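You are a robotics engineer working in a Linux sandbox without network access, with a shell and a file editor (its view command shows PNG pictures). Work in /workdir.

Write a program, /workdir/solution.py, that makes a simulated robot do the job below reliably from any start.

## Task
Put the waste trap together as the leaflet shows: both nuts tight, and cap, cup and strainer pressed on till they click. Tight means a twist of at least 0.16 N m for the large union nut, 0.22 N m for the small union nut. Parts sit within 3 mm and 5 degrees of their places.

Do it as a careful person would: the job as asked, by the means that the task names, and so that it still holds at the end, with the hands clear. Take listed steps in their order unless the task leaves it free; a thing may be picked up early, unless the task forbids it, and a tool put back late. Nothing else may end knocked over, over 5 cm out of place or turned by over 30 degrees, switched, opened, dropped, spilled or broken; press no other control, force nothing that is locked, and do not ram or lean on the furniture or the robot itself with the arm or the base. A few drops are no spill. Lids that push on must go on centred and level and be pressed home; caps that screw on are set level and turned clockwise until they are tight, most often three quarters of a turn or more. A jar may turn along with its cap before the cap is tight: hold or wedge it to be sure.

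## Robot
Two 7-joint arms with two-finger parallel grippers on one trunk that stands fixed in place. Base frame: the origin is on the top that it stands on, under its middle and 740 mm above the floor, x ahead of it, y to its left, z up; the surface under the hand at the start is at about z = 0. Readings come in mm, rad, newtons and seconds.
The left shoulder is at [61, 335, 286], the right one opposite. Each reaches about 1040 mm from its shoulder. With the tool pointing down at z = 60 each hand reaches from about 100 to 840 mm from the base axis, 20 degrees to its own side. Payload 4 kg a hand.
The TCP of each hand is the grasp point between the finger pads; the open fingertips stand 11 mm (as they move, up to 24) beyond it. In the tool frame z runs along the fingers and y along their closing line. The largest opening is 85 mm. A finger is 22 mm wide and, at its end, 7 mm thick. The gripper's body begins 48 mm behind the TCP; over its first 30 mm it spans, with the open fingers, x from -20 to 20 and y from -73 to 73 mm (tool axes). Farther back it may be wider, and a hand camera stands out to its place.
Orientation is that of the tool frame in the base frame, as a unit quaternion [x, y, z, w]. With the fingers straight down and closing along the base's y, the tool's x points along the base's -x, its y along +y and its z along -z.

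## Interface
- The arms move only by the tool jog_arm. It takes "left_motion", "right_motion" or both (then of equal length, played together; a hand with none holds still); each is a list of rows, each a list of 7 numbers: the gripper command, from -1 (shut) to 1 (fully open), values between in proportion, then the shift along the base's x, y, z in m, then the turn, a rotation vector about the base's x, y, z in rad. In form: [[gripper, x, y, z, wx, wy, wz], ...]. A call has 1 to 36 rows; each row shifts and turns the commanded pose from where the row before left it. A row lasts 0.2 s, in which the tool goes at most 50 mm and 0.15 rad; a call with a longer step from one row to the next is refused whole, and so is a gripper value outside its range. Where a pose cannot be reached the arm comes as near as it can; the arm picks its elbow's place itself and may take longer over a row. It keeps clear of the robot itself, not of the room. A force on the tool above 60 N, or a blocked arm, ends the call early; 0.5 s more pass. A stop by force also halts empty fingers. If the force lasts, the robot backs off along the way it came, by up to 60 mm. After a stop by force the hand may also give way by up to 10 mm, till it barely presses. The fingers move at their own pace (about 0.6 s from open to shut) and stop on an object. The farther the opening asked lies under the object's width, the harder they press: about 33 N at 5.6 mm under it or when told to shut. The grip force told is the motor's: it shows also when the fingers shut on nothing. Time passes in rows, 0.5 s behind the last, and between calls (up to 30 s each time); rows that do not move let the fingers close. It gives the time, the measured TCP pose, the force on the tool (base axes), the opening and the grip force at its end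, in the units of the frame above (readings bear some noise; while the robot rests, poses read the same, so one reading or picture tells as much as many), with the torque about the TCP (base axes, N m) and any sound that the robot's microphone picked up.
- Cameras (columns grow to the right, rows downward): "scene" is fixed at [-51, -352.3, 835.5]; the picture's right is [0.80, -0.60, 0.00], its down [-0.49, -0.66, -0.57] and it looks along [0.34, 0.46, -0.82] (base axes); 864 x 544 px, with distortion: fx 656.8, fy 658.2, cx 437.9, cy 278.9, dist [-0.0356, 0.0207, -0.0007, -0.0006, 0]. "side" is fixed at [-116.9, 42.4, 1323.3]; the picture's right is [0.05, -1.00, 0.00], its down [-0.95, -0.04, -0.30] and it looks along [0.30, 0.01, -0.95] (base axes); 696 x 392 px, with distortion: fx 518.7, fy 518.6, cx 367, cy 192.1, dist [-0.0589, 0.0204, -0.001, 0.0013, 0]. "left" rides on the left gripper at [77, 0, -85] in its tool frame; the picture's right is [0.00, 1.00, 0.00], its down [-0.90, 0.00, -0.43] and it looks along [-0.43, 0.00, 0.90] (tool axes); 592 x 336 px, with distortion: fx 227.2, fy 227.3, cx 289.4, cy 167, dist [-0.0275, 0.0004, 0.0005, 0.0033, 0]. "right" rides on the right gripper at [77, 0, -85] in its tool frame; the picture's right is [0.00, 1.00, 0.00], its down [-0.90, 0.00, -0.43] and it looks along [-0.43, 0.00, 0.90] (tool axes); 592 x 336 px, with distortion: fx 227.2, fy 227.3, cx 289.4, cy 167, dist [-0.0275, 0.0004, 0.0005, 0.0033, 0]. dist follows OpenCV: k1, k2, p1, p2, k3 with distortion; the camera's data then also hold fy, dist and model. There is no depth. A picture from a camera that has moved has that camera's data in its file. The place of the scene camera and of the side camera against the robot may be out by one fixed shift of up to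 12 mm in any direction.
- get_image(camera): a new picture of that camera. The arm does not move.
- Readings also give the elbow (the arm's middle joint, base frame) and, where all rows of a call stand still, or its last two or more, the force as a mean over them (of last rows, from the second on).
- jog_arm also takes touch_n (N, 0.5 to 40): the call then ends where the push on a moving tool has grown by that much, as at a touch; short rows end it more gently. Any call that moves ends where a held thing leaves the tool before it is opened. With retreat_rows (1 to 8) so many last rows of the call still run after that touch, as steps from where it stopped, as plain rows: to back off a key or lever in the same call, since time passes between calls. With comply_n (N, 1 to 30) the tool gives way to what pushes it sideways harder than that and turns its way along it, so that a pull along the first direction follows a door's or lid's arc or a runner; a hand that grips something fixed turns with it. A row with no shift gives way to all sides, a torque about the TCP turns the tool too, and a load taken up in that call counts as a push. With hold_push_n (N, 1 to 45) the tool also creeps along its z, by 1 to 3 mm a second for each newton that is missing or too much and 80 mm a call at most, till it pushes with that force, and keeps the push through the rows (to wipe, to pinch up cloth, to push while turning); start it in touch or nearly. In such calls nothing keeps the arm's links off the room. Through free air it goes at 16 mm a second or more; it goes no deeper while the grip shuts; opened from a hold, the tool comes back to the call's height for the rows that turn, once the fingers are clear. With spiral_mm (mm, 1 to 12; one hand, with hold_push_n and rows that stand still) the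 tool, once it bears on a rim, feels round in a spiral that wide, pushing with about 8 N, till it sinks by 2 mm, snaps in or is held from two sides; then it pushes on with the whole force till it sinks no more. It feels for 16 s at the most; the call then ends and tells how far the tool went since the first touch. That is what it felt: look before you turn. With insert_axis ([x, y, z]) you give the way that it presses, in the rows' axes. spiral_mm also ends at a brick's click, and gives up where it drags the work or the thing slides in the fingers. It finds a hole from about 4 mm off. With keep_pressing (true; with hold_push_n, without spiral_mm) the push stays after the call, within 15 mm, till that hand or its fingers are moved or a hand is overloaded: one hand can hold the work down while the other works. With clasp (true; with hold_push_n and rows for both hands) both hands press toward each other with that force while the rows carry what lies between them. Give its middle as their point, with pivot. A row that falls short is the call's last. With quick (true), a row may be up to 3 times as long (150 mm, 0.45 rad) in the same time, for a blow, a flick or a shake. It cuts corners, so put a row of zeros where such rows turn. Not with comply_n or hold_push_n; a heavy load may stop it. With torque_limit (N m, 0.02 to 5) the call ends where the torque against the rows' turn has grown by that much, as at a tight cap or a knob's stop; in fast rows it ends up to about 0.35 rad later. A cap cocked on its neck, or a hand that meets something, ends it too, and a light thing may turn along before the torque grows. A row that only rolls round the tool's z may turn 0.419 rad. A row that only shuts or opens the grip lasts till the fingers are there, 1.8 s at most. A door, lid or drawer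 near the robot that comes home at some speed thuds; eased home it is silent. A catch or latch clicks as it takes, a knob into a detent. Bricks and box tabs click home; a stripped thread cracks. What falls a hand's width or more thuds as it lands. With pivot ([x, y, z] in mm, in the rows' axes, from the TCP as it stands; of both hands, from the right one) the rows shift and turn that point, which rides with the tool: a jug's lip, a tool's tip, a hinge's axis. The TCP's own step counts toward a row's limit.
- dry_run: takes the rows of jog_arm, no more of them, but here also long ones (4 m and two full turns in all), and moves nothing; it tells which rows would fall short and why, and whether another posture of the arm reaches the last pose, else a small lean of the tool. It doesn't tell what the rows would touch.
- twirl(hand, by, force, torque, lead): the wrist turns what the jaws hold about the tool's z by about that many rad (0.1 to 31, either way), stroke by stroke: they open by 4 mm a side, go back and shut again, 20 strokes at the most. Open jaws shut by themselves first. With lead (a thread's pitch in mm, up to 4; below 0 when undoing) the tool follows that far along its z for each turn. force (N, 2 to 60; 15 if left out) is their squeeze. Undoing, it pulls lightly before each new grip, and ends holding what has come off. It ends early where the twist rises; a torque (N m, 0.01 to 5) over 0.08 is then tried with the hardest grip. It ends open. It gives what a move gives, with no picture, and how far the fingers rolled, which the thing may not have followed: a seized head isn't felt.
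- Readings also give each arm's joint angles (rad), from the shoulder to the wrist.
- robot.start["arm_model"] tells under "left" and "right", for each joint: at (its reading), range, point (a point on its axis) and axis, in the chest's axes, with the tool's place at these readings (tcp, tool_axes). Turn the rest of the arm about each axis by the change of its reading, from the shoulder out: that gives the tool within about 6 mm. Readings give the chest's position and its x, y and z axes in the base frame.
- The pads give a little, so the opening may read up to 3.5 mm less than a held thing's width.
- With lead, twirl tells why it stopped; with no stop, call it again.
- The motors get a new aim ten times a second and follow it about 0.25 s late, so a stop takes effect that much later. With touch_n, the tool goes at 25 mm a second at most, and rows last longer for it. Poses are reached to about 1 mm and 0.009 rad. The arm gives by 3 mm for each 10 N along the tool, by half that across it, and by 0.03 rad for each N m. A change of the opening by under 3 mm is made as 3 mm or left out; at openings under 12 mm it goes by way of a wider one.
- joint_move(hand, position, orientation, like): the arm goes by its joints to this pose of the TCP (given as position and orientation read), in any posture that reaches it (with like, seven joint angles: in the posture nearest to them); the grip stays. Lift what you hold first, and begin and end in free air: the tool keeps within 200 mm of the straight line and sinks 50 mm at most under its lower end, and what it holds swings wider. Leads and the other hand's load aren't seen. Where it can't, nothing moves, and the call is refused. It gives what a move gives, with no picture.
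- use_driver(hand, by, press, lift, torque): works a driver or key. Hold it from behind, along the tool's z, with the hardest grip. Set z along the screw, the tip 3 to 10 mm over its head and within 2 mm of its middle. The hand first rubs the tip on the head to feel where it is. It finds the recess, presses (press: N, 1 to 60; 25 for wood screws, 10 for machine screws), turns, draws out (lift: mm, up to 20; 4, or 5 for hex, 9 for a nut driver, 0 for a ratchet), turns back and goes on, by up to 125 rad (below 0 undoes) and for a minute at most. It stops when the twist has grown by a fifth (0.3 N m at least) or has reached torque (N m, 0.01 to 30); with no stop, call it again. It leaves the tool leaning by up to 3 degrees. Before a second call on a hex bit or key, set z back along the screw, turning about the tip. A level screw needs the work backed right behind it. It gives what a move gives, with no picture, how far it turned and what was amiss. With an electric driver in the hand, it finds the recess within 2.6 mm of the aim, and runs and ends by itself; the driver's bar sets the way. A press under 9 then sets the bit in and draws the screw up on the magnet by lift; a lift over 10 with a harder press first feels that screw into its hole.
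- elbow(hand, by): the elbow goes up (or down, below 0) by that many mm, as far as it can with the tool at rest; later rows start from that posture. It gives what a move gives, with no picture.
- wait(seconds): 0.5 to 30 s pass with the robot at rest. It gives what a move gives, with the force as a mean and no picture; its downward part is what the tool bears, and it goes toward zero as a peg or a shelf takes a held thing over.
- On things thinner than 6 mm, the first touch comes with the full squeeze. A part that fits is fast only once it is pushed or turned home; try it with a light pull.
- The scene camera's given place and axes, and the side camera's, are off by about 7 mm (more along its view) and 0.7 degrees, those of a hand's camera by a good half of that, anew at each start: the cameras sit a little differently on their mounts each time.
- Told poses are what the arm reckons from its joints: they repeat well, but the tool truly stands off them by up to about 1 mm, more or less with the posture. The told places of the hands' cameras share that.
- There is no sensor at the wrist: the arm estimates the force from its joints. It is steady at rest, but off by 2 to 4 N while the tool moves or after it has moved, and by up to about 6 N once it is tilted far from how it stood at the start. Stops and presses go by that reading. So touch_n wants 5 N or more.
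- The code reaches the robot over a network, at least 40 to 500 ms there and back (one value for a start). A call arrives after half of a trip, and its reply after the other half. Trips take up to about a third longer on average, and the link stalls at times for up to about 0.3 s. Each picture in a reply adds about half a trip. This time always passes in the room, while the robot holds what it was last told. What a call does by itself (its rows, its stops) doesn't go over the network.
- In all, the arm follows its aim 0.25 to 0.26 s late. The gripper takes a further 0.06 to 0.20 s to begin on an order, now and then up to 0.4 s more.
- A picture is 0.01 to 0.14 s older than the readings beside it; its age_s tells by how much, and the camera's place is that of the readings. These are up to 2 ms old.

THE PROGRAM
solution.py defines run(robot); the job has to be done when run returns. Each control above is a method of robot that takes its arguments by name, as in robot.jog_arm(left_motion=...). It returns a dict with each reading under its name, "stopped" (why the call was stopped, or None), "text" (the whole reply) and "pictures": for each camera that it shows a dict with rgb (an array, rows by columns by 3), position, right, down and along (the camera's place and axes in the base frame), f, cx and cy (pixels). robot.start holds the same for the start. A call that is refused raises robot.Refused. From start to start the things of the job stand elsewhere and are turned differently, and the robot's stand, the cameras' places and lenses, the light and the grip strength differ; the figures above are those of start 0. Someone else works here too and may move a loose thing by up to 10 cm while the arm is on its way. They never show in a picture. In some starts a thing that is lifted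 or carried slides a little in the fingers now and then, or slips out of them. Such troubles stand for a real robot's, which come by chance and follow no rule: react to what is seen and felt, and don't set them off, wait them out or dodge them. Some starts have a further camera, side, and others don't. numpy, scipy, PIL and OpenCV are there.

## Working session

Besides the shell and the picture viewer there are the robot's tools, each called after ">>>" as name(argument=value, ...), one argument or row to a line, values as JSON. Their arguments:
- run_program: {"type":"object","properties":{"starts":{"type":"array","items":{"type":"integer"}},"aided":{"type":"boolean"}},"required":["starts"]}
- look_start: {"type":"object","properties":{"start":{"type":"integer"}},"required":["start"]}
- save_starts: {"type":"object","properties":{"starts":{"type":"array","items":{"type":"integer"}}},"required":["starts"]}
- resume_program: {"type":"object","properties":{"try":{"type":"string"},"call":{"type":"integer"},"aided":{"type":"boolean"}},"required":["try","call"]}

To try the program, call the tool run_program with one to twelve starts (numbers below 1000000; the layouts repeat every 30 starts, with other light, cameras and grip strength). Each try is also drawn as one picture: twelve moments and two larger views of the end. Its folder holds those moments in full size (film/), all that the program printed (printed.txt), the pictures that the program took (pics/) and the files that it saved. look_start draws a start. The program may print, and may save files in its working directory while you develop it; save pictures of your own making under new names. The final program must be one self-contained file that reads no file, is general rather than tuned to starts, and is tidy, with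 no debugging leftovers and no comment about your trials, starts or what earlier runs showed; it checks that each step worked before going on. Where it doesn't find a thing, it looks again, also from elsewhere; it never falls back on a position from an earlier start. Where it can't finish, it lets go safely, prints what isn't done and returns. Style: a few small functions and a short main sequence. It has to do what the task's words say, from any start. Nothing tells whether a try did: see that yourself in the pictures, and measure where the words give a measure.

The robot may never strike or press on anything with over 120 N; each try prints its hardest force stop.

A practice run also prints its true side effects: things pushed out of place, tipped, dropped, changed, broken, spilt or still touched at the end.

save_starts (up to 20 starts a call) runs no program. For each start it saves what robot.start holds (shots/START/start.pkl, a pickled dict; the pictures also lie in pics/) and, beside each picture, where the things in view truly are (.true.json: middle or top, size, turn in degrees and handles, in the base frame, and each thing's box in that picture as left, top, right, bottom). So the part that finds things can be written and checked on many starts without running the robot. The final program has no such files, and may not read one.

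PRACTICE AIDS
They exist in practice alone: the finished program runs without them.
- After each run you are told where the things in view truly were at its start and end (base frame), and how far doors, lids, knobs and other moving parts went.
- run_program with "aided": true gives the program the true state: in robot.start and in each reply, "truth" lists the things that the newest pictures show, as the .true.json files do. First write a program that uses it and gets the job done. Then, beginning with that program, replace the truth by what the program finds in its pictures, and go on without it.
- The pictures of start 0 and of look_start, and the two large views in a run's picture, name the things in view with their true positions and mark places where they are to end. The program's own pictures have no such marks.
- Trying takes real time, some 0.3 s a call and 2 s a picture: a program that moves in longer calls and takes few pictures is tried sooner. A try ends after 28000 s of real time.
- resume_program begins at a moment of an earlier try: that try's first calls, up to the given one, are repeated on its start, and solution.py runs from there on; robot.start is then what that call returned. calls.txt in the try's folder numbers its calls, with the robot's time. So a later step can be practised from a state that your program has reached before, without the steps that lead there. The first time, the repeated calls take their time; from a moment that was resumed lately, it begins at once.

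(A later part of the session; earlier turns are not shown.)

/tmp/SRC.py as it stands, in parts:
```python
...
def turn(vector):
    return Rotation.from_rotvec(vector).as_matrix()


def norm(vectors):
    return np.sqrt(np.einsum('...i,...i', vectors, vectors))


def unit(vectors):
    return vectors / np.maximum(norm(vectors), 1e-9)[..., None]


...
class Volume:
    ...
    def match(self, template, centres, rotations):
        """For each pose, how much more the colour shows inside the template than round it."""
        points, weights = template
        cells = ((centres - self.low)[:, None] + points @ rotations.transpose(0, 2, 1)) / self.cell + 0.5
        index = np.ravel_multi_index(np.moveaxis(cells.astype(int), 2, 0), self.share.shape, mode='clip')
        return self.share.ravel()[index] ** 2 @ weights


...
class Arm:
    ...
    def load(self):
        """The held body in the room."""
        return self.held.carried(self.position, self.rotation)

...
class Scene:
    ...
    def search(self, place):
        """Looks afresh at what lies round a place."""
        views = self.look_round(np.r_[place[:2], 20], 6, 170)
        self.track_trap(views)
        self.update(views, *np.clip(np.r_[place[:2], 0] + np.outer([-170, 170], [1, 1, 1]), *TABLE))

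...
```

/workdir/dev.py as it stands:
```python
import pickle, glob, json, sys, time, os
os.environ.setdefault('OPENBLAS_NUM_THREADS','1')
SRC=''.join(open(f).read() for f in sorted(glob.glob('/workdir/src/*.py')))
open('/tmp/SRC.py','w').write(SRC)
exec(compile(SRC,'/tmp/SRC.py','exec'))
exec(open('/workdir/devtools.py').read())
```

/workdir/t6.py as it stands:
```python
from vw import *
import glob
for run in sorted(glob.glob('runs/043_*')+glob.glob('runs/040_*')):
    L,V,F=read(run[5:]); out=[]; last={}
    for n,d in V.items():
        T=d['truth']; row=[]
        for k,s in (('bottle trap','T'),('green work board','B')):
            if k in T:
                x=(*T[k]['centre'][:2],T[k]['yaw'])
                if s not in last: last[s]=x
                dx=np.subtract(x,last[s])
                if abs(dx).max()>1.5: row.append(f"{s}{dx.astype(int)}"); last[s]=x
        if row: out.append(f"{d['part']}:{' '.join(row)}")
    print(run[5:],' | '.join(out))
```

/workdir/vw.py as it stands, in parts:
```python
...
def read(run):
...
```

View /workdir/v/a.png

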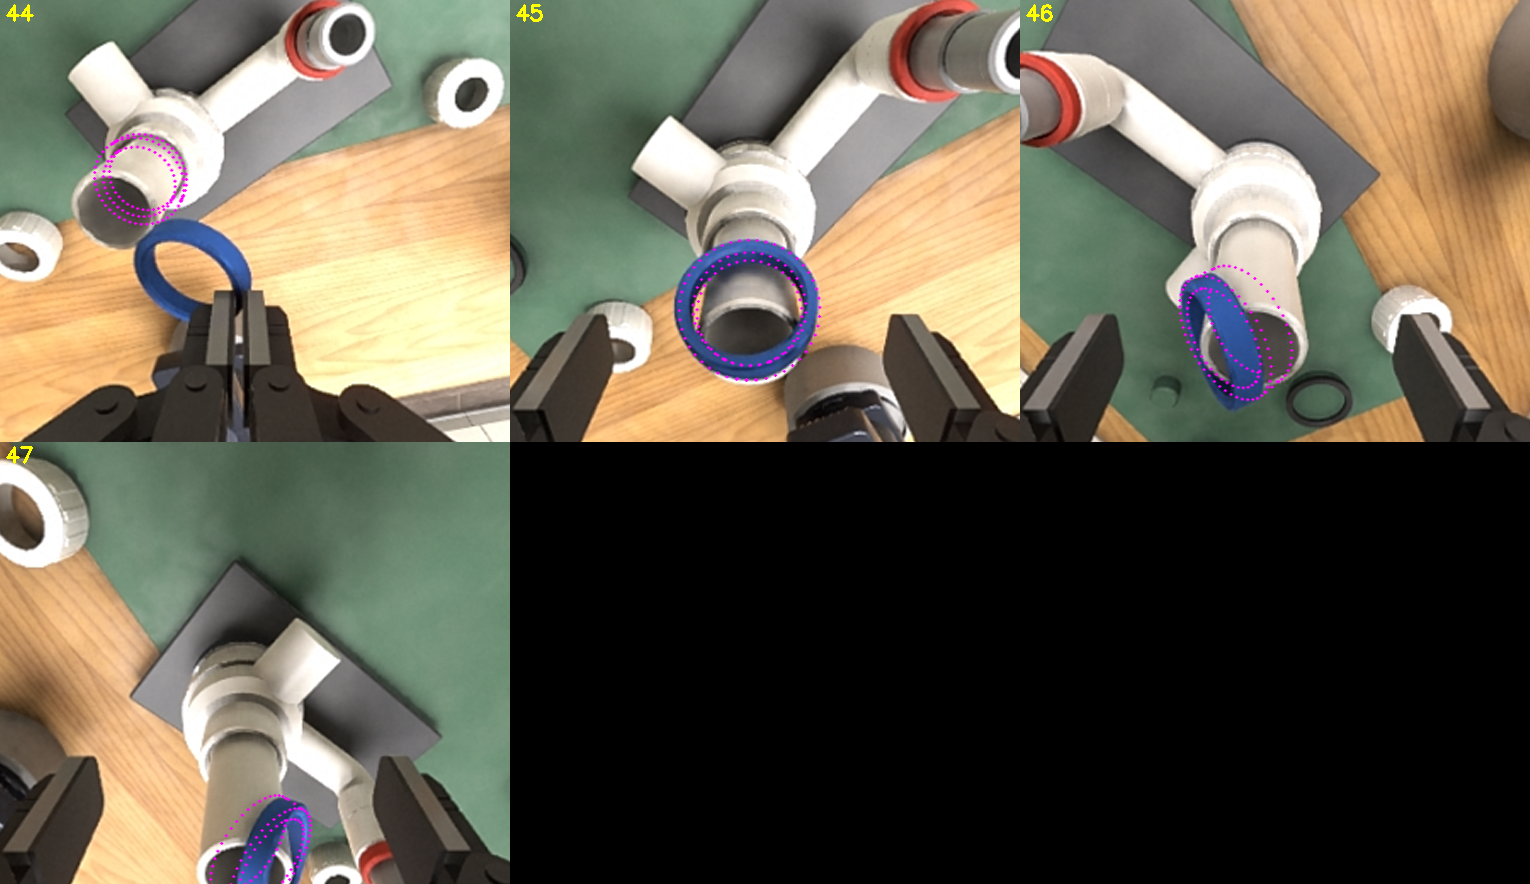

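```bash
cd /workdir; cat > t14.py <<'E'
import sys,glob,re
for d in sorted(glob.glob(f'runs/{sys.argv[1]}_*')):
    L=open(d+'/log.txt').read().split('\n'); out=[]
    for i,l in enumerate(L):
        m=re.search(r'> lower (\w+)',l)
        if m:
            j=i+1; steps=[]
            while re.match(r'\s*[\d.]+\s+\. ',L[j]) and ' 0.0 q3' not in L[j] and ' 0.1 q3' not in L[j]:
                steps.append(L[j]); j+=1
            if len(steps)>1:
                print(d[5:],m.group(1))
                for s in steps: print('    ',re.sub(r'\s+',' ',s).replace('the force on the tool changed by as much as was asked','TOUCH')[:230])
E
python t14.py 044 | sed 's/q3 [-0-9.]* q7 [-0-9.]*//; s/(.* hand)//; s/; the commanded.*//' | head -90; cat devtools.py | head -60; cat vw.py
```

```text
044_start102 pipe
      187.3 . r [207.3 16.3 170.3] f [-4. 0.4 1.5] mz -0.07 w 31.3 32.5  ["stopped in row 18 : TOUCH
      190.8 . r [206.9 16.6 148.1] f [-1.5 2. 2.5] mz 0.01 w 31.3 33.4  ["stopped in row 14 : TOUCH
044_start102 cap
      615.1 . l [304.8 -5.4 182.6] f [-1.4 -1.6 1.2] mz 0.05 w 25.5 32.9  ["stopped in row 10 : TOUCH
      616.1 . l [304.7 -5.4 182.5] f [-1.2 -1.7 0.3] mz 0.04 w 35.7 0.2  
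044_start102 strainer
      774.3 . r [207.3 16.9 247. ] f [-0.6 -0.1 1.5] mz 0.04 w 15.0 32.3  ["stopped in row 7 : TOUCH
      775.7 . r [207.3 17.1 246.6] f [-1.2 0.1 0.8] mz -0.01 w 15.0 32.7  ["stopped in row 4 : TOUCH
      785.5 . r [206.6 16.5 234.3] f [-1. 1. 1.7] mz -0.21 w 15.0 32.4  ['the right tool went since the first touch: [-0.8, -1.1, -12.0]', 'stopped in row 2 : it sank and bears again, or is held from two sides
      786.2 . r [206.5 16.5 234.4] f [-0.6 0.9 0.8] mz -0.21 w 15.0 33.0  
044_start107 hose
      150.0 . r [ 340.7 -123. 166.4] f [-1.2 -1.2 -0.7] mz -0.06 w 20.8 35.6  ["stopped in row 7 : TOUCH
      153.6 . r [ 340.8 -122.6 144.3] f [-1. -0.3 1.6] mz 0.18 w 20.8 36.1  ["stopped in row 14 : TOUCH
044_start107 strainer
      959.9 . r [342.7 -45.4 244.6] f [-1.4 -1.2 -0.1] mz 0.09 w 14.7 35.9  ["stopped in row 8 : TOUCH
      961.4 . r [341.9 -45. 243.9] f [-0.9 -1.3 2.1] mz 0.11 w 14.7 35.5  ["stopped in row 4 : TOUCH
      964.3 . r [343. -44.8 233.7] f [-1.2 -1.9 1. ] mz 0.15 w 14.7 35.6  ['the right tool went since the first touch: [1.0, 0.1, -10.0]', 'stopped in row 2 : it sank and bears again, or is held from two side
      965.1 . r [343. -44.8 233.7] f [-0.8 -1.8 0.9] mz 0.16 w 14.7 36.0  
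044_start115 hose
      142.7 . r [325.6 -61.7 143.5] f [-0.6 0.8 2.1] mz 0.16 w 20.7 37.6  ["stopped in row 10 : TOUCH
      143.6 . r [325.6 -61.8 143.5] f [-1.1 0.9 1.6] mz 0.17 w 30.8 0.2  
044_start115 pipe
      181.8 . r [297.4 33.4 168. ] f [-0.2 0.3 1.2] mz 0.02 w 32.0 38.2  ["stopped in row 18 : TOUCH
      184.9 . r [297.5 33.4 146.2] f [-2.1 -1.4 7.5] mz 0.26 w 32.0 37.8  
044_start115 snut
      471.0 . l [327. -62.4 136.9] f [2.3 0.3 2.2] mz -0.1 w 42.1 37.4  ["stopped in row 19 : TOUCH
      472.0 . l [325.4 -62.5 136.7] f [-0.1 0.6 0.5] mz -0.08 w 51.9 0.2  
044_start115 cap
      582.5 . l [325.8 -62.8 193.2] f [-0.2 0.8 1.1] mz 0.0 w 25.7 37.9  ["stopped in row 9 : TOUCH
      583.8 . l [325.9 -62.9 193.2] f [-0.4 0.9 1. ] mz 0.07 w 25.7 37.9  ["stopped in row 4 : TOUCH
      587.5 . l [326. -61.2 179.7] f [0.7 0.4 0.6] mz -0.19 w 25.7 37.5  ['the left tool went since the first touch: [0.0, 1.9, -13.3]', 'heard: snap', 'stopped in row 2 : it sank and bears again, or is held fr
      588.2 . l [326. -61.2 179.7] f [0.7 0.1 0.4] mz -0.19 w 25.7 38.0  
044_start115 cup
      659.7 . l [299.8 39.3 225.1] f [1. 0.8 1.7] mz -0.05 w 56.9 37.8  ["stopped in row 7 : TOUCH
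      660.9 . l [300.3 39.9 224.4] f [1.2 0.6 0.7] mz -0.01 w 56.9 37.4  ["stopped in row 3 : TOUCH
      679.1 . l [298. 42.4 207.1] f [ 0.6 -5.4 11.1] mz -0.12 w 56.9 37.2  ['the left tool went since the first touch: [-2.9, 3.2, -0.5]']
      680.3 . l [297.9 42.3 207.3] f [ 1.8 -4.8 2.1] mz -0.2 w 56.9 37.6  ["stopped in row 1 : TOUCH
044_start115 strainer
      795.6 . r [294.2 36.2 245.9] f [-1.1 0.1 0.5] mz 0.15 w 14.8 37.6  ["stopped in row 8 : TOUCH
      796.9 . r [294.3 36.1 245.9] f [-1.4 1.5 0.2] mz 0.24 w 14.8 37.4  ["stopped in row 4 : TOUCH
      801.4 . r [293.3 35.5 234.5] f [-2.3 1.5 1.4] mz 0.12 w 14.8 37.9  ['the right tool went since the first touch: [-1.1, -0.6, -11.6]', 'stopped in row 2 : it sank and bears again, or is held from two side
      802.2 . r [293.4 35.6 234.4] f [-2.5 0.9 2.6] mz 0.1 w 14.8 38.1  
044_start119 pipe
      196.4 . r [336.1 78.7 167.9] f [-0.3 -0.3 1.6] mz -0.21 w 31.1 42.9  ["stopped in row 18 : TOUCH
      199.9 . r [336.4 78.3 145.7] f [ 0.1 -0.5 1.5] mz 0.01 w 31.1 43.2  ["stopped in row 13 : TOUCH
044_start119 cap
      607.6 . r [340.8 -23.7 194.3] f [-0.4 0.7 1. ] mz 0.0 w 25.5 42.7  ["stopped in row 9 : TOUCH
      609.6 . r [341.1 -23.9 182.6] f [ 0.5 -1.1 5.5] mz 0.15 w 25.5 43.2  
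044_start91 cap
      905.5 . l [259.8 -22.5 194.7] f [ 1.7 -1. 2.5] mz 0.19 w 25.5 34.1  ["stopped in row 9 : TOUCH
      907.1 . l [259.9 -23.1 193.6] f [ 1.1 -1.4 0.7] mz 0.13 w 25.5 33.3  ["stopped in row 5 : TOUCH
      918.2 . l [261.1 -22. 182.5] f [ 0.2 -0.2 4.2] mz 0.14 w 25.5 33.6  ['the left tool went since the first touch: [1.4, 1.2, -9.6]', 'stopped in row 2 : it sank and bears again, or is held from two sides; t
      919.1 . l [261.1 -22.1 182.2] f [0. 0.2 6. ] mz 0.15 w 25.5 33.7  
044_start92 cap
      660.3 . l [383.6 42. 194.8] f [2. 2.6 0.3] mz -0.18 w 25.8 30.6  ["stopped in row 9 : TOUCH
      661.9 . l [383.8 41.8 194.2] f [-0.5 1. 1.2] mz -0.1 w 25.8 30.6  ["stopped in row 3 : TOUCH
      666.1 . l [383.2 43.5 183.1] f [1.1 0.4 3.7] mz -0.19 w 25.8 30.5  ['the left tool went since the first touch: [-0.4, 1.4, -10.6]', 'stopped in row 2 : it sank and bears again, or is held from two sides; 
      667.2 . l [383.2 43.4 182.4] f [0.6 1. 5.5] mz -0.14 w 25.8 30.7  
044_start92 cup
      725.0 . l [286.8 70.5 206.4] f [1. 0.8 3. ] mz -0.08 w 57.4 30.7  ["stopped in row 9 : TOUCH
      726.3 . l [286.8 70.5 206.4] f [1.2 0.3 1.4] mz -0.09 w 68.4 0.2  
044_start92 strainer
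      857.9 . r [285.6 71.5 246.3] f [0. 0.2 0.4] mz -0.01 w 14.8 30.4  ["stopped in row 7 : TOUCH
      859.6 . r [285.6 71.4 246.1] f [1.7 0.6 1.1] mz -0.01 w 14.8 30.9  ["stopped in row 4 : TOUCH
      867.9 . r [281.9 68.4 243. ] f [-0.6 -0.4 -1.1] mz 0.01 w 14.8 31.4  ['the right tool went since the first touch: [-3.5, -3.0, -2.9]', 'stopped in row 2 : it sank and bears again, or is held from two sid
      869.2 . r [281.9 68.4 242.9] f [-0.6 0. -0.2] mz 0.0 w 14.8 30.9  ["stopped in row 2 : TOUCH
044_start92 strainer
      912.6 . r [289.5 67. 250.5] f [-1.5 0. 0.8] mz -0.18 w 14.8 31.3  ["stopped in row 7 : TOUCH
      914.2 . r [289.5 67. 250.4] f [-1.1 2.6 2.4] mz -0.12 w 14.8 31.1  ["stopped in row 4 : TOUCH
      920.8 . r [289.2 66.4 238.1] f [0.3 0. 0.4] mz 0.02 w 14.8 30.6  ['the right tool went since the first touch: [-0.3, -0.4, -12.4]', 'stopped in row 2 : it sank and bears again, or is held from two sides;
      921.8 . r [289.3 66.6 238. ] f [ 0.6 -0.1 1.9] mz 0.03 w 14.8 30.7  
044_start93 hose
      158.2 . r [175.3 102. 164.3] f [-1.2 1.6 2.2] mz 0.14 w 20.7 29.7  ["stopped in row 7 : TOUCH
      159.7 . r [175.5 102.2 164.3] f [-1.6 1.8 1.8] mz 0.14 w 20.7 29.7  ["stopped in row 3 : TOUCH
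      170.7 . r [172.9 102.4 139.8] f [1.1 1.6 0.9] mz -0.01 w 20.7 29.6  ['the right tool went since the first touch: [-2.7, 0.3, -24.4]', 'stopped in row 2 : it sank and bears again, or is held from two sid
      171.6 . r [172.9 102.4 139.8] f [0.7 0.7 4.8] mz 0.01 w 20.7 29.5  
044_start93 pipe
      218.8 . r [268.6 111.5 146.6] f [-2.4 -2.6 0.3] mz -0.05 w 32.0 29.0  ["stopped in row 21 : TOUCH
      220.0 . r [268.6 111.5 146.5] f [-2.2 -2.3 -0.5] mz -0.04 w 41.7 0.2  
044_start93 cap
      661.7 . l [163.7 112.5 191.4] f [-0.2 -1.2 0.9] mz 0.05 w 25.7 29.6  ["stopped in row 9 : TOUCH
      663.3 . l [163.4 111. 189.7] f [0.2 0.3 1.1] mz 0.08 w 25.7 29.1  ["stopped in row 4 : TOUCH
      666.7 . l [163.9 111.4 181.2] f [ 1.2 -1.1 1.6] mz 0.23 w 25.7 30.4  ['the left tool went since the first touch: [0.1, 0.5, -8.2]', 'stopped in row 2 : it sank and bears again, or is held from two sides;
      667.9 . l [163.9 111.4 181.2] f [ 1.4 -1.3 1.2] mz 0.24 w 25.7 29.8  ["stopped in row 1 : TOUCH
044_start93 cup
      716.4 . l [266. 112.5 221.1] f [-0.2 -1.4 -1.4] mz 0.13 w 57.7 28.7  ["stopped in row 7 : TOUCH
      719.4 . l [265.2 112.9 207.1] f [-1.2 0.5 3.3] mz 0.14 w 57.7 28.9  ["stopped in row 10 : TOUCH
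044_start93 strainer
      850.5 . r [266.8 113.1 246.7] f [-0.6 -1.6 0.1] mz -0.04 w 14.8 29.7  ["stopped in row 7 : TOUCH
np.set_printoptions(precision=2,suppress=True,linewidth=160,legacy='1.25')
SHORT=dict(hose=HOSE,pipe=PIPE,red=RED,blue=BLUE,lnut=LARGE_NUT,snut=SMALL_NUT,cap=CAP,cup=CUP,gasket=GASKET,strainer=STRAINER)
NAME={p:k for k,p in SHORT.items()}
FULL={**{k:p.name for k,p in SHORT.items()},'trap':'bottle trap','board':'green work board','leaflet':'waste trap leaflet'}
def load(run):
    o=pickle.load(open(f'/workdir/runs/{run}/out.pkl','rb')); mounts={'left':np.zeros(6),'right':np.zeros(6)}; T={}; views=[]
    for x in o:
        v=View(x['pic'],mounts[x['side']],Body(gripper(x['w']),x['P'],x['R'])); v.side=x['side']; v.tag=x['tag']; views.append(v); T.update(x['truth'])
    return views,{k:T[f] for k,f in FULL.items() if f in T},mounts
def draw(v,bodies,box=None,z=3,occ=(),col=(255,0,255),centre=None,size=60,show=True):
    if centre is not None:
        u=v.project(np.array(centre,float)); box=(int(np.clip(u[0],-500,1500)-size),int(np.clip(u[1],-500,1500)-size),2*size,2*size)
    if box is None: box=(0,0,*v.size)
    im=cv2.warpAffine(v.rgb[:,:,::-1].copy(),np.array([[z,0,-box[0]*z],[0,z,-box[1]*z]],float),(int(box[2]*z),int(box[3]*z)),flags=cv2.INTER_CUBIC)
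    for b in bodies:
        P,_=Body(b.solids,b.centre,b.rotation).outline(v.eye)
        if show: P=P[v.shows(P,[*bodies,*occ])]
        for p in np.clip((v.project(P)-box[:2])*z,-1e4,1e4): cv2.circle(im,(int(p[0]*8),int(p[1]*8)),7,col,-1,cv2.LINE_AA,3)
    return im
def sheet(ims,cols,name='a'):
    ims=list(ims)
    while len(ims)%cols: ims.append(ims[0]*0)
    cv2.imwrite(f'/workdir/v/{name}.png',np.vstack([np.hstack(ims[i:i+cols]) for i in range(0,len(ims),cols)]))
def true_trap(t):
    a=np.radians(t['yaw']); R=turn(a*Z)
    return TRAP.at(np.array([*t['centre'][:2],0])+R@[-45,-1,0],R)
def old_scene(run):
    views,T,m=load(run); S=pickle.load(open('/workdir/scene.pkl','rb'))[run]
    for k in m: m[k][:]=S[0][k]
    tr,bo,le=[B.at(*x) for B,x in zip((TRAP,BOARD,LEAFLET),S[1:])]
    return views,T,(tr,bo if bo.rotation[0,0]>0 else bo.moved(0,np.pi*Z),le)
tiltof=lambda b: round(float(np.degrees(angle_between(b.axis,Z))),1)
yawof=lambda b: round(float(np.degrees(np.arctan2(b.rotation[1,0],b.rotation[0,0]))),1)
from dev import *
def read(run):
    f=open(f'/workdir/runs/{run}/views.pkl','rb'); V={}; F=[]; M={'left':np.zeros(6),'right':np.zeros(6)}
    while True:
        try: x=pickle.load(f)
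        except Exception: break
        if x[0]=='fit': F.append(x[1:]); continue
        d=x[1]; V[d['n']]=d; M[d['side']][:]=d['mount']
    class L(dict):
        def __missing__(s,n):
            d=V[n]; v=View(d['pic'],M[d['side']],Body(gripper(d['w']),d['P'],d['R'])); v.__dict__.update(n=n,tag=d['tag'],part=d['part'],truth=d['truth'],side=d['side'],w=d['w']); return v
    return L(),V,F
if __name__=='__main__':
    L,V,F=read(sys.argv[1]); ims=[]
    for n in map(int,sys.argv[2:]):
        v=L[n]; B=[]
        for ns,st,part,k,c,R,q in F:
            if n in ns and k==1 and part and 'survey' not in st: B=[SHORT[part].model.at(c,R)]
        ims.append(draw(v,B,box=(146,20,300,260),z=1.7)); cv2.putText(ims[-1],str(n),(5,20),0,.7,(0,255,255),2)
    sheet(ims,min(3,len(ims)))Exception ignored on flushing sys.stdout:
BrokenPipeError: [Errno 32] Broken pipe
```

```bash
cd /workdir; grep -h "< proof_twist" runs/044_*/log.txt | awk '{printf "%s ",$4}'; echo; ./lgp 044_start99 lnut 400 210 | grep -A14 "> screw"; ./lgp 044_start99 snut 400 210| grep -A14 "> screw"; python t6.py 044 2>&1 | tail -30
```

```text
0.05 0.02 0.03 0.06 0.07 0.05 0.11 0.04 0.08 0.07 0.11 0.01 0.11 0.03 0.11 0.04 0.04 0.04 0.04 0.16 0.18 0.15 0.06 0.04 
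 378.1 > screw lnut [call 167]
 379.5 . r [226.7 99.6 203.8] f [1.1 0.7 1.6] mz 0.07 w 62.9 0.1 
 382.9 . r [226.3 99.5 135.9] f [-0.1 0.1 2.6] mz 0.3 w 62.9 0.0 
 451.0 . r [225.7 99. 130. ] f [0.4 1.1 1. ] mz 0.15 w 65.5 0.0 ['fingers rolled: 12.322', 'strokes: 7', 'stopped: the twist at the wrist rose to the torque asked for']
 451.0 > proof_twist 0.29 [call 170]
 452.5 . r [225.7 99. 130.2] f [0.4 1. 1.3] mz 0.18 w 52.8 43.4 
 454.8 . r [225.7 99. 130.2] f [0. 1.5 0.7] mz 0.19 w 52.8 44.0 ['row 9: the torque grew by the amount asked; SYNC']
 455.8 . r [225.7 99. 130.1] f [0. 1.6 0.5] mz 0.13 w 65.5 0.2 
 455.8 < proof_twist 0.06
 457.1 . r [226.9 99.6 204. ] f [ 1.1 1.4 -1.7] mz -0.13 w 65.5 0.1 
 457.1 < screw True
 457.1 > inspect lnut [call 174]
 459.0 . r [196.5 47.2 172.5] f [1. 0.3 2.2] mz 0.18 w 85.1 0.1 
 459.0 view 55 ([226.0, 98.0, 113.0], 0) T[226.1, 98.4, 0. ] 2.0
 462.9 . r [257.7 82. 172.3] f [0.2 1.6 1.6] mz 0.27 w 85.1 0.1 
 498.5 > screw snut [call 195]
 500.0 . r [325.8 102.9 205.9] f [ 0.8 0.3 -0.5] mz 0.04 w 52.1 0.0 
 503.4 . r [325.6 102.9 138.2] f [1. 0.6 2.4] mz 0.23 w 52.1 0.0 
 572.1 . r [325.5 102.1 134.4] f [-0.2 1.1 2.1] mz 0.14 w 62.3 0.1 ['fingers rolled: 12.549', 'strokes: 7', 'stopped: the twist at the wrist rose to the torque asked for']
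 572.1 > proof_twist 0.35 [call 198]
 573.3 . r [325.5 102.1 134.5] f [0.1 1.6 2.1] mz 0.1 w 41.2 44.0 
 575.4 . r [325.5 102.1 134.4] f [-0.3 0.5 2.9] mz 0.06 w 41.2 43.7 ['row 5: the torque grew by the amount asked; SYNC']
 576.6 . r [325.5 102. 134.4] f [0.1 1.2 1.9] mz 0.1 w 62.3 0.0 
 576.6 < proof_twist 0.04
 578.0 . r [326. 103.2 205.7] f [ 0.6 0.1 -0.4] mz 0.04 w 62.3 0.1 
 578.0 < screw True
 578.0 > inspect snut [call 202]
 580.5 . r [325.7 43.2 172.5] f [1.3 0.6 1.3] mz 0.24 w 85.1 0.0 
 580.5 view 62 ([326.0, 102.0, 112.0], 0) T[226.1, 98.4, 0. ] 2.0
 585.3 . r [356.1 85.1 172.4] f [0.2 0.9 2.8] mz 0.28 w 85.1 0.0 
040_start32 
040_start33 
040_start38 
040_start47 
040_start48 
040_start60 
043_start63 pipe:T[-2  2  0] B[2 2 0] | lnut:T[-1  4 -4] | strainer:T[ -1  -2 359]
043_start67 
043_start68 lnut:T[3 8 0] B[2 8 0] | lnut:T[ 2  7 -9] | lnut:T[ 0  2 -3] | snut:B[1 2 0]
043_start69 pipe:T[-1 -2  0] B[-1 -2  0] | cup:T[-2  1  0] B[-1  2  0]
043_start70 lnut:T[ 0 -2 -3] | snut:T[0 2 1] B[-1  2  0]
043_start71 lnut:T[-2  0 -2]
043_start73 lnut:T[-1 -1 -2]
043_start77 
043_start80 lnut:T[-2  0 -4]
043_start85 lnut:T[-2  2 -1] B[-2  1  0]
043_start87 hose:T[-2  1  0] | snut:B[-2  1  0]
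043_start89 
```

```bash
cd /workdir; cat > t15.py <<'E'
import sys,glob,re
for d in sorted(glob.glob(f'runs/{sys.argv[1]}_*')):
    L=open(d+'/log.txt').read().split('\n')
    for i,l in enumerate(L):
        m=re.search(r'> screw (\w+)',l)
        if m:
            before=[x for x in L[:i] if ' view ' in x and "'trap'" in x][-1]; j=i+1; s=''
            while ' view ' not in L[j]:
                if 'rolled' in L[j]: s+=' roll '+re.search(r'rolled: ([\d.]+)',L[j]).group(1)+' mz '+re.search(r'mz (\S+)',L[j]).group(1)+(' TQ' if 'torque asked' in L[j] else L[j][-60:])
                if '> proof' in L[j]: s+=' | '+' '.join(re.search(r'mz (\S+)',L[j+k]).group(1) for k in (1,2,3))+' '+(re.search(r'row \d+',L[j+2]) or ['none'])[0]
                j+=1
            f=lambda x: re.search(r"array\(\[(.*?)\]\), (\S+)\)",x).groups()
            print(d[5:],m.group(1),s,f(before),f(L[j]), re.search(r'view \d+ (\(.*?\))',L[j]).group(1) if re.search(r'view \d+ (\(.*?\))',L[j]) else '')
E
python t15.py 044 | sed 's/  */ /g'
```

```text
044_start102 lnut roll 12.078 mz -0.11 TQ | -0.11 -0.1 -0.15 row 8 ('205.8, 16.4, 0. ', '-12.0') ('205.9, 17.1, 0. ', '-13.0') ([206.0, 17.0, 113.0], 0)
044_start102 snut roll 12.531 mz -0.01 TQ | -0.21 0.0 0.02 row 5 ('205.9, 17.1, 0. ', '-13.0') ('205.9, 17.1, 0. ', '-13.0') ([304.0, -5.0, 112.0], 0)
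044_start107 lnut roll 12.392 mz 0.05 TQ | 0.04 0.09 0.06 row 4 ('339.2, -22. , 0. ', '-89.0') ('339.2, -22. , 0. ', '-89.0') ([340.0, -22.0, 113.0], 0)
044_start107 snut roll 12.427 mz -0.14 TQ | 0.02 -0.11 -0.17 row 4 ('339.2, -22. , 0. ', '-89.0') ('339.2, -22. , 0. ', '-89.0') ([341.0, -122.0, 112.0], 0)
044_start107 snut roll 0.192 mz -0.14 TQ | 0.05 -0.22 -0.15 row 4 ('343.1, -44. , 0. ', '-94.0') ('343.1, -45. , 0. ', '-94.0') ([336.0, -144.0, 112.0], 0)
044_start115 lnut roll 12.392 mz 0.15 TQ | 0.11 0.15 0.1 row 4 ('298.6, 33. , 0. ', '-74.0') ('298.6, 33. , 0. ', '-74.0') ([299.0, 33.0, 113.0], 0)
044_start115 snut roll 12.671 mz -0.01 TQ | 0.06 0.15 0.04 row 4 ('298.6, 33. , 0. ', '-74.0') ('298.6, 33. , 0. ', '-74.0') ([326.0, -63.0, 112.0], 0)
044_start119 lnut roll 12.078 mz 0.04 TQ | 0.04 0.08 0.04 row 7 ('345., 75., 0.', '-90.0') ('345.6, 75. , 0. ', '-92.0') ([346.0, 75.0, 113.0], 0)
044_start119 snut roll 12.671 mz -0.01 TQ | -0.07 0.05 -0.03 row 4 ('345.6, 75. , 0. ', '-92.0') ('345.6, 75. , 0. ', '-92.0') ([341.0, -25.0, 112.0], 0)
044_start91 lnut roll 12.497 mz 0.02 TQ | 0.04 0.1 0.03 row 4 ('251.3, 78.6, 0. ', '-84.0') ('251.3, 78.6, 0. ', '-84.0') ([252.0, 79.0, 113.0], 0)
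044_start91 snut roll 12.392 mz 0.06 TQ | 0.13 -0.02 0.09 row 13 ('251.3, 78.6, 0. ', '-84.0') ('252.1, 78.7, 0. ', '-85.0') ([261.0, -20.0, 112.0], 0)
044_start92 lnut ('286.3, 70.7, 0. ', '-15.0') ('286.3, 70.7, 0. ', '-15.0') ([287.0, 71.0, 119.0], 0)
044_start92 lnut roll 12.357 mz -0.16 TQ | -0.16 -0.11 -0.1 row 5 ('286.3, 70.7, 0. ', '-15.0') ('286.3, 70.7, 0. ', '-15.0') ([286.0, 71.0, 113.0], 0)
044_start92 snut roll 12.409 mz -0.18 TQ | 0.1 -0.34 -0.23 row 8 ('286.3, 70.7, 0. ', '-15.0') ('286.3, 70.7, 0. ', '-15.0') ([383.0, 45.0, 112.0], 0)
044_start93 lnut roll 11.903 mz 0.06 TQ | 0.05 0.09 0.06 row 3 ('268.8, 112.1, 0. ', '-176.0') ('267. , 112.8, 0. ', '-179.0') ([266.0, 113.0, 112.0], 1)
044_start93 snut roll 12.392 mz 0.06 TQ | -0.02 -0.09 0.02 row 13 ('267. , 112.8, 0. ', '-179.0') ('266., 114., 0.', '-180.0') ([165.0, 114.0, 109.0], 1)
044_start94 snut roll 12.427 mz 0.08 TQ | -0.01 0.03 0.07 row 4 ('205.9, -27.3, 0. ', '-69.0') ('205.9, -26.3, 0. ', '-69.0') ([242.0, -120.0, 112.0], 0)
044_start95 lnut roll 12.078 mz 0.0 TQ | 0.0 0.03 -0.01 row 4 ('246.1, 117.4, 0. ', '-76.0') ('246.1, 117.4, 0. ', '-76.0') ([246.0, 118.0, 113.0], 0)
044_start95 snut roll 12.566 mz -0.08 TQ | 0.1 -0.08 -0.12 row 5 ('246.1, 117.4, 0. ', '-76.0') ('246.1, 117.4, 0. ', '-76.0') ([270.0, 21.0, 112.0], 0)
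044_start96 lnut roll 12.078 mz 0.0 TQ | 0.0 0.06 0.02 row 4 ('408.9, 102.6, 0. ', '-178.0') ('409. , 102.8, 0. ', '-179.0') ([409.0, 102.0, 113.0], 0)
044_start96 snut roll 12.374 mz 0.01 TQ | 0.2 0.17 0.01 row 9 ('409. , 102.8, 0. ', '-179.0') ('409. , 102.8, 0. ', '-179.0') ([309.0, 101.0, 112.0], 0)
044_start97 lnut roll 13.265 mz 0.02 TQ | 0.12 0.18 0.0 row 4 ('345., 75., 0.', '-90.0') ('344., 75., 0.', '-90.0') ([345.0, 75.0, 112.0], 0)
044_start97 snut roll 12.078 mz -0.26 TQ | 0.03 -0.41 -0.26 row 4 ('344., 75., 0.', '-90.0') ('344., 75., 0.', '-90.0') ([344.0, -25.0, 112.0], 0)
044_start99 lnut roll 12.322 mz 0.15 TQ | 0.18 0.19 0.13 row 9 ('226.1, 98.4, 0. ', '2.0') ('226.1, 98.4, 0. ', '2.0') ([226.0, 98.0, 113.0], 0)
044_start99 snut roll 12.549 mz 0.14 TQ | 0.1 0.06 0.1 row 5 ('226.1, 98.4, 0. ', '2.0') ('226.1, 98.4, 0. ', '2.0') ([326.0, 102.0, 112.0], 0)
```

```bash
cd /workdir; cat > t16.py <<'E'
from vw import *
L,V,F=read(sys.argv[1]); last=None
for n in sorted(V):
    if n<int(sys.argv[2]): continue
    T=V[n]['truth']; s=' '.join(f"{k}{T[FULL[k]]['centre']}t{T[FULL[k]]['tilt']}" for k in sys.argv[3:] if FULL[k] in T).replace('.0','')
    if s and s!=last: print(n,V[n]['tag'][-1],s); last=s
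E
python t16.py 044_start93 76 pipe lnut cup gasket strainer | head -20; python t16.py 044_start92 76 pipe lnut cup gasket strainer; ./lgp 044_start92 strainer 200 | grep -A9 "> line_up"; python vw.py 044_start93 89 93 97
```

```text
76 inspect pipe[264, 114, 130]t1 lnut[265, 114, 112]t1 cup[263, 114, 178]t1 gasket[255, 315, 19]t0 strainer[393, -219, 19]t0
82 line_up pipe[264, 114, 130]t1 lnut[265, 114, 112]t1 cup[263, 114, 178]t1 gasket[240, 117, 228]t1 strainer[393, -219, 19]t0
83 inspect pipe[264, 114, 130]t1 lnut[265, 114, 112]t1 cup[263, 114, 178]t1 gasket[263, 114, 202]t1 strainer[393, -219, 19]t0
89 line_up pipe[264, 114, 130]t1 lnut[265, 114, 112]t1 cup[263, 114, 178]t1 gasket[263, 114, 202]t1 strainer[218, 103, 246]t1
90 pick_up pipe[264, 114, 130]t1 lnut[265, 114, 112]t1 cup[273, 116, 188]t25 gasket[283, 118, 209]t25 strainer[348, -274, 19]t0
93 line_up pipe[264, 114, 130]t1 lnut[265, 114, 112]t1 cup[273, 116, 188]t25 gasket[283, 118, 209]t25 strainer[217, 101, 246]t0
94 pick_up pipe[264, 114, 130]t1 lnut[265, 114, 112]t1 cup[275, 115, 187]t27 gasket[286, 116, 208]t27 strainer[257, -275, 19]t0
97 line_up pipe[264, 114, 130]t1 lnut[265, 114, 112]t1 cup[275, 115, 187]t27 gasket[286, 116, 208]t27 strainer[222, 91, 246]t0
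98 pick_up pipe[264, 114, 130]t1 lnut[265, 114, 112]t1 cup[275, 116, 187]t27 gasket[286, 117, 208]t27 strainer[258, -276, 19]t0
101 line_up pipe[264, 114, 130]t1 lnut[265, 114, 112]t1 cup[275, 116, 187]t27 gasket[286, 117, 208]t27 strainer[266, 165, 246]t1
102 pick_up pipe[264, 114, 130]t1 lnut[265, 114, 112]t1 cup[274, 116, 187]t27 gasket[285, 118, 208]t27 strainer[255, -276, 19]t0
105 line_up pipe[264, 114, 130]t1 lnut[265, 114, 112]t1 cup[274, 116, 187]t27 gasket[285, 118, 208]t27 strainer[222, 91, 245]t0
106 track_trap pipe[264, 114, 130]t1 lnut[265, 114, 112]t1 cup[274, 116, 187]t27 gasket[285, 118, 208]t27 strainer[169, 84, 269]t0
107 track_trap pipe[264, 114, 130]t1 lnut[265, 114, 112]t1 cup[274, 116, 187]t27 gasket[285, 118, 208]t27 strainer[221, 80, 266]t0
108 track_trap pipe[264, 114, 130]t1 lnut[265, 114, 112]t1 cup[274, 116, 187]t27 gasket[285, 118, 208]t27 strainer[238, 147, 260]t0
109 track_trap pipe[264, 114, 130]t1 lnut[265, 114, 112]t1 cup[274, 116, 187]t27 gasket[285, 118, 208]t27 strainer[221, 242, 217]t29
110 track_trap pipe[264, 114, 130]t1 lnut[265, 114, 112]t1 cup[274, 116, 187]t27 gasket[285, 118, 208]t27 strainer[221, -12, 218]t29
111 line_up pipe[264, 114, 130]t1 lnut[265, 114, 112]t1 cup[274, 116, 187]t27 gasket[285, 118, 208]t27 strainer[265, 164, 239]t0
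112 pick_up pipe[264, 114, 130]t1 lnut[265, 114, 112]t1 cup[274, 116, 187]t27 gasket[285, 117, 208]t27 strainer[256, -275, 19]t0
115 line_up pipe[264, 114, 130]t1 lnut[265, 114, 112]t1 cup[274, 116, 187]t27 gasket[285, 117, 208]t27 strainer[224, 91, 245]t0
76 pick_up pipe[286, 71, 131]t0 lnut[286, 71, 113]t0 cup[405, 265, 32]t0 gasket[305, 265, 19]t0 strainer[473, -242, 24]t23
78 line_up pipe[286, 71, 131]t0 lnut[286, 71, 113]t0 cup[256, 48, 218]t0 gasket[305, 265, 19]t0 strainer[473, -242, 24]t23
79 inspect pipe[286, 71, 131]t0 lnut[286, 71, 113]t0 cup[286, 71, 179]t0 gasket[305, 265, 19]t0 strainer[473, -242, 24]t23
85 line_up pipe[286, 71, 131]t0 lnut[286, 71, 113]t0 cup[286, 71, 179]t0 gasket[264, 70, 229]t2 strainer[473, -242, 24]t23
86 inspect pipe[286, 71, 131]t0 lnut[286, 71, 113]t0 cup[286, 71, 179]t0 gasket[287, 71, 203]t0 strainer[473, -242, 24]t23
92 line_up pipe[286, 71, 131]t0 lnut[286, 71, 113]t0 cup[286, 71, 179]t0 gasket[287, 71, 203]t0 strainer[244, 45, 247]t1
93 pick_up pipe[286, 70, 131]t1 lnut[287, 71, 113]t0 cup[285, 69, 179]t0 gasket[286, 69, 203]t0 strainer[343, -333, 19]t0
96 line_up pipe[286, 70, 131]t1 lnut[287, 71, 113]t0 cup[285, 69, 179]t0 gasket[286, 69, 203]t0 strainer[265, 82, 245]t0
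97 inspect pipe[286, 70, 131]t1 lnut[287, 71, 113]t0 cup[285, 69, 179]t0 gasket[286, 69, 203]t0 strainer[285, 69, 209]t0
 848.6 > line_up strainer [ 0.9 0.5 0. 0.5 -0.9 -0. 0. 0. -1. ] [call 308]
 853.1 . r [242.8 44.5 271.5] f [1.3 1.4 0.6] mz -0.04 w 14.8 30.7 
 853.1 view 92 ([244.0, 45.0, 247.0], 1) T[286.3, 70.7, 0. ] -15.0
 853.1 refine v[92] solids 1 <[241.8 43.4 243.9] t2.4> d[-0.9 -1.2 -2. ] rot[-1.2 2.1 0. ] q 0.48 
 853.1 refine v[92] solids 1 <[241.2 43. 243.4] t1.7> d[-1.5 -1.6 -2.5] rot[-0.8 1.4 0. ] q 0.46 
 853.1 > track_trap [call 310]
 853.1 refine v[92] solids 16 <[285.3 70.4 0. ] t0.0> d[-0.4 0.3 0. ] rot[ 0. 0. -0.2] q 0.44 
 855.6 . r [285.7 71.1 273.4] f [-0.5 0.8 -2. ] mz -0.12 w 14.8 31.2 
 855.6 > lower strainer [call 311]
 857.9 . r [285.6 71.5 246.3] f [0. 0.2 0.4] mz -0.01 w 14.8 30.4 ["row 7: TOUCH; the commanded pose now lies on the row's line, as far along as the tool go"]
--
 903.2 > line_up strainer [ 0.8 -0.5 -0.2 -0.5 -0.9 0.1 -0.3 -0. -1. ] [call 329]
 908.1 . r [267.7 80.4 274.3] f [ 1.6 1.1 -0.2] mz -0.05 w 14.8 30.2 
 908.1 view 96 ([265.0, 82.0, 245.0], 0) T[286.3, 70.7, 0. ] -15.0
 908.1 refine v[96] solids 1 <[262.4 82.9 244. ] t1.5> d[-0.9 -0.2 -0.8] rot[0.7 1.2 0. ] q 0.42 
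 908.1 refine v[96] solids 1 <[262.7 82.6 244.2] t2.8> d[-0.5 -0.4 -0.6] rot[1.4 2.4 0. ] q 0.46 
 908.1 > track_trap [call 331]
 908.1 refine v[96] solids 16 <[284.5 69.7 0. ] t0.0> d[-0.8 -0.7 0. ] rot[ 0. 0. -1.4] q 0.40 
 910.2 . r [290.3 66.4 276.5] f [-0.1 0.1 -0.4] mz -0.15 w 14.8 30.4 
 910.2 > lower strainer [call 332]
 912.6 . r [289.5 67. 250.5] f [-1.5 0. 0.8] mz -0.18 w 14.8 31.3 ["row 7: TOUCH; the commanded pose now lies on the row's line, as far along as the tool go"]
```

View /workdir/v/a.png

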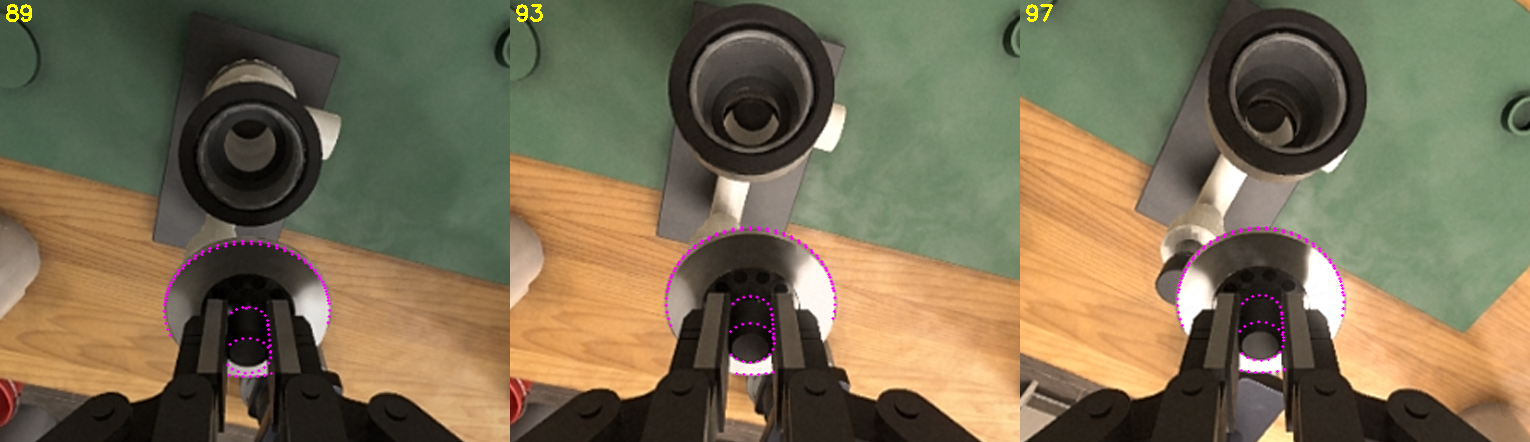

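```bash
cd /workdir; cat > t17.py <<'E'
from vw import *
import re
rows={}
BASE=dict(red='hose',blue='pipe',cap='hose',cup='pipe',gasket='cup',strainer='gasket',lnut='pipe',snut='hose')
arr=lambda s: np.array(s.split(),float)
data=[]
for d in sorted(glob.glob('runs/04[34]_*')):
    run=d[5:]; L,V,F=read(run); lines=open(d+'/log.txt').read().split('\n')
    for i,l in enumerate(lines):
        m=re.search(r' view (\d+) ',l)
        if not m or V[int(m.group(1))]['tag'][-1]!='line_up': continue
        n=int(m.group(1)); v=V[n]; k=v['part']; T=v['truth']
        if FULL[k] not in T: continue
        fs=[re.search(r'solids (\d+) <\[(.*?)\] t(\S+)> d\[(.*?)\].* q (\S+)',x) for x in lines[i+1:i+6]]; fs=[f for f in fs if f]
        if len(fs)<2 or fs[0].group(1)!='1' or fs[1].group(1)!='1': continue
        t=np.array(T[FULL[k]]['centre']); R=v['R']
        near,far=arr(fs[0].group(2)),arr(fs[1].group(2)); prior=near-arr(fs[0].group(4)); qn,qf=float(fs[0].group(5)),float(fs[1].group(5))
        used=far if qf>qn+0.04 else near
        H=np.c_[unit(R[:,0]*[1,1,0]),np.cross(Z,unit(R[:,0]*[1,1,0])),Z]
        rows.setdefault(k,[]).append((run,n,(prior-t)@H,(used-t)@H,max(qn,qf),T[FULL[k]]['tilt'],v['w']))
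        fit=[f for f in F if f[0]==[n] and f[3]==1][0]
        data.append(dict(run=run,n=n,k=k,prior=prior,near=(fit[4],fit[5]),rot=arr(re.search(r'rot\[(.*?)\]',lines[i+1]).group(1))))
pickle.dump(data,open('/tmp/lineups.pkl','wb'))
for k,r in rows.items():
    P=np.array([x[2] for x in r]); U=np.array([x[3] for x in r]); ok=norm(P)<4
    print(k,len(r),'prior',P[ok].mean(0),P[ok].std(0),'used',U[ok].mean(0),U[ok].std(0),'q',np.percentile([x[4] for x in r],[0,10,50]))
    for x in r:
        if norm(x[2])>=3.5 or norm(x[3])>3.5: print('     ',x[0],x[1],x[2].round(1),x[3].round(1),x[4:])
E
python t17.py
```

```text
hose 25 prior [0.2  0.11 0.2 ] [0.84 0.58 0.53] used [-0.23  0.01  0.6 ] [1.11 0.72 0.96] q [0.28 0.3  0.4 ]
      043_start80 23 [-1.2 -0.3  0.3] [-4.3  0.3 -1.9] (0.41, 0, 20.9)
pipe 25 prior [ 0.18 -0.15  0.47] [0.9  0.57 0.79] used [-1.09 -0.26  0.38] [0.76 0.77 0.67] q [0.36 0.41 0.51]
      044_start107 30 [-1.  -0.5 -4.1] [-1.9 -0.  -0.1] (0.63, 0, 31.3)
blue 25 prior [-0.17 -0.09 -0.87] [0.51 0.43 0.85] used [-0.85  0.16 -0.46] [0.94 1.01 0.7 ] q [0.3  0.48 0.55]
      044_start94 44 [-10.2  -1.    7. ] [-10.1  -0.4   7.1] (0.3, 24, 3.5)
lnut 22 prior [ 0.28 -0.06  0.15] [1.08 0.44 0.44] used [ 0.72 -0.16  1.62] [0.92 0.52 1.15] q [0.38 0.4  0.42]
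      044_start91 82 [-3.6  0.4 -0.9] [ 0.5 -0.7 -2. ] (0.58, 1, 52.4)
cup 21 prior [-0.27  0.03  0.52] [0.8  0.43 0.74] used [-0.71  0.21  0.15] [1.02 0.9  0.73] q [0.34 0.35 0.41]
gasket 23 prior [-0.1  -0.19 -1.07] [0.58 0.62 0.89] used [-0.52  0.27 -0.39] [0.48 0.68 0.75] q [0.37 0.41 0.46]
red 21 prior [ 0.97 -0.23 -0.44] [1.01 0.55 0.68] used [-0.68 -0.07 -0.81] [1.22 1.33 0.83] q [0.29 0.34 0.49]
      044_start91 37 [ 3.7 -0.7  0. ] [-1.4 -0.6  0.1] (0.59, 20, 3.9)
      044_start97 37 [-0.1  0.6 -1.4] [-2.9 -1.4 -1.4] (0.45, 3, 4.4)
snut 20 prior [0.24 0.21 0.52] [1.11 0.38 0.77] used [0.05 0.12 1.02] [1.15 0.9  0.95] q [0.37 0.4  0.46]
      043_start68 85 [-1.1 -0.   0.3] [-2.9  0.4 -2.5] (0.41, 0, 41.6)
      044_start94 63 [ 1.5  0.3 -5.3] [ 1.4 -0.8  2. ] (0.4, 1, 41.3)
cap 28 prior [-0.37  0.03 -0.16] [1.13 0.53 0.61] used [-1.61  0.36 -1.07] [1.31 0.83 1.04] q [0.53 0.55 0.64]
      043_start70 73 [-1.2 -0.2  0.3] [-3.2  0.7 -1.7] (0.59, 1, 25.6)
      043_start71 73 [-1.6 -1.6 -0.5] [-3.8 -1.5 -1.2] (0.57, 1, 25.6)
      043_start77 85 [-1.8  0.3 -5.5] [-5.6  0.3 -3.5] (0.55, 170, 25.5)
      043_start77 86 [-5.7 -0.2 -4.4] [-6.  -0.2 -4.6] (0.54, 177, 25.5)
      044_start95 68 [-0.9 -0.2  0. ] [-1.8  1.5 -3.2] (0.67, 1, 26.0)
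      044_start96 65 [-1.2  0.5 -0.2] [-3.1  1.1 -2.4] (0.68, 1, 26.0)
strainer 30 prior [-0.88  0.01 -0.18] [1.19 0.52 0.48] used [-2.05  0.1  -1.39] [1.22 1.01 0.93] q [0.46 0.48 0.55]
      043_start69 95 [-2.1 -0.5 -0.8] [-3.7 -2.1 -2.3] (0.55, 1, 14.7)
      043_start80 86 [ 0.5  0.1 -0.3] [-3.8 -0.3 -1.2] (0.56, 4, 14.7)
      043_start80 87 [-3.8 -0.9 -0.6] [-3.8 -0.3 -0.6] (0.55, 2, 14.7)
      043_start85 84 [0.1 0.4 0.2] [-2.   0.3 -3. ] (0.48, 1, 14.7)
      044_start107 108 [-0.9 -0.2 -0.6] [-3.4  0.2 -2.7] (0.58, 1, 14.7)
      044_start115 88 [-2.4  0.7 -0.2] [-4.   1.  -2.3] (0.56, 0, 14.8)
      044_start92 92 [-1.3  0.3 -1.1] [-2.7 -0.3 -3.1] (0.48, 1, 14.8)
      044_start93 111 [-2.2  1.   7.5] [-1.8  0.5  2.9] (0.52, 0, 14.8)
      044_start97 115 [-1.5  0.1 -0.3] [-4.6 -1.8 -2.6] (0.5, 1, 14.7)
```

```bash
cd /workdir; cat pl2.py; cat > t18.py <<'E'
from vw import *
data=pickle.load(open('/tmp/lineups.pkl','rb')); cache={}; out=[]
seen=set()
for d in data:
    run,n,k=d['run'],d['n'],d['k']
    if (run,n-1) in seen: seen.add((run,n)); continue
    seen.add((run,n))
    if run not in cache: cache={run:read(run)}
    L,V,F=cache[run]; v=V[n]
    mount=V[n]['mount']
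    out.append(dict(run=run,n=n,k=k,pic=v['pic'],mount=mount,w=v['w'],P=v['P'],R=v['R'],truth=v['truth'],prior=(d['prior'],turn(-np.radians(d['rot']))@d['near'][1]),
        trap=[f[4:6] for f in F if f[0]==[n] and f[3]>1][:1]))
pickle.dump(out,open('/tmp/lineups2.pkl','wb')); print(len(out))
E
python t18.py
```

```text
from dev import *
class Fake:
    start=pickle.load(open('/workdir/shots/0/start.pkl','rb'))
def state(run,name):
    d=pickle.load(open(f'/workdir/runs/{run}/state_{name}.pkl','rb')); sc=Scene(Fake)
    sc.trap=TRAP.at(*d['trap']); sc.props=[B.at(*x) for B,x in zip((BOARD,LEAFLET),d['props'])]; sc.arm=sc.arms[d['arm']]
    for a,m in zip(sc.arms,d['mounts']): a.mount[:]=m; a.position,a.rotation=a.parking()
    for n in d['done']: sc.loose[SHORT[n]]=0; sc.finish(SHORT[n])
    sc.loose={SHORT[n]:SHORT[n].model.at(*x) for n,x in d['loose'].items()}
    return sc
if __name__=='__main__':
    sc=state('043_start63','red'); body=sc.loose[RED]
    P,R,O,C=grasp_poses(RED,body)
    for i in range(4):
        hand=np.vstack([swept(P[i],R[i],O[i]),P[i]+hand_points(round(RED.grip.width+4))@R[i].T])
        print(np.degrees(angle_between(R[i][:,2],-Z)),O[i],gaps(hand,[body]),gaps(hand,sc.obstacles(RED)).min(), gaps(swept(P[i],R[i],O[i]),[body]))
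    t=time.time(); print(plan_grasp(sc,RED)); print(time.time()-t)
    t=time.time(); plan_grasp(sc,CUP); print(time.time()-t)
230
```

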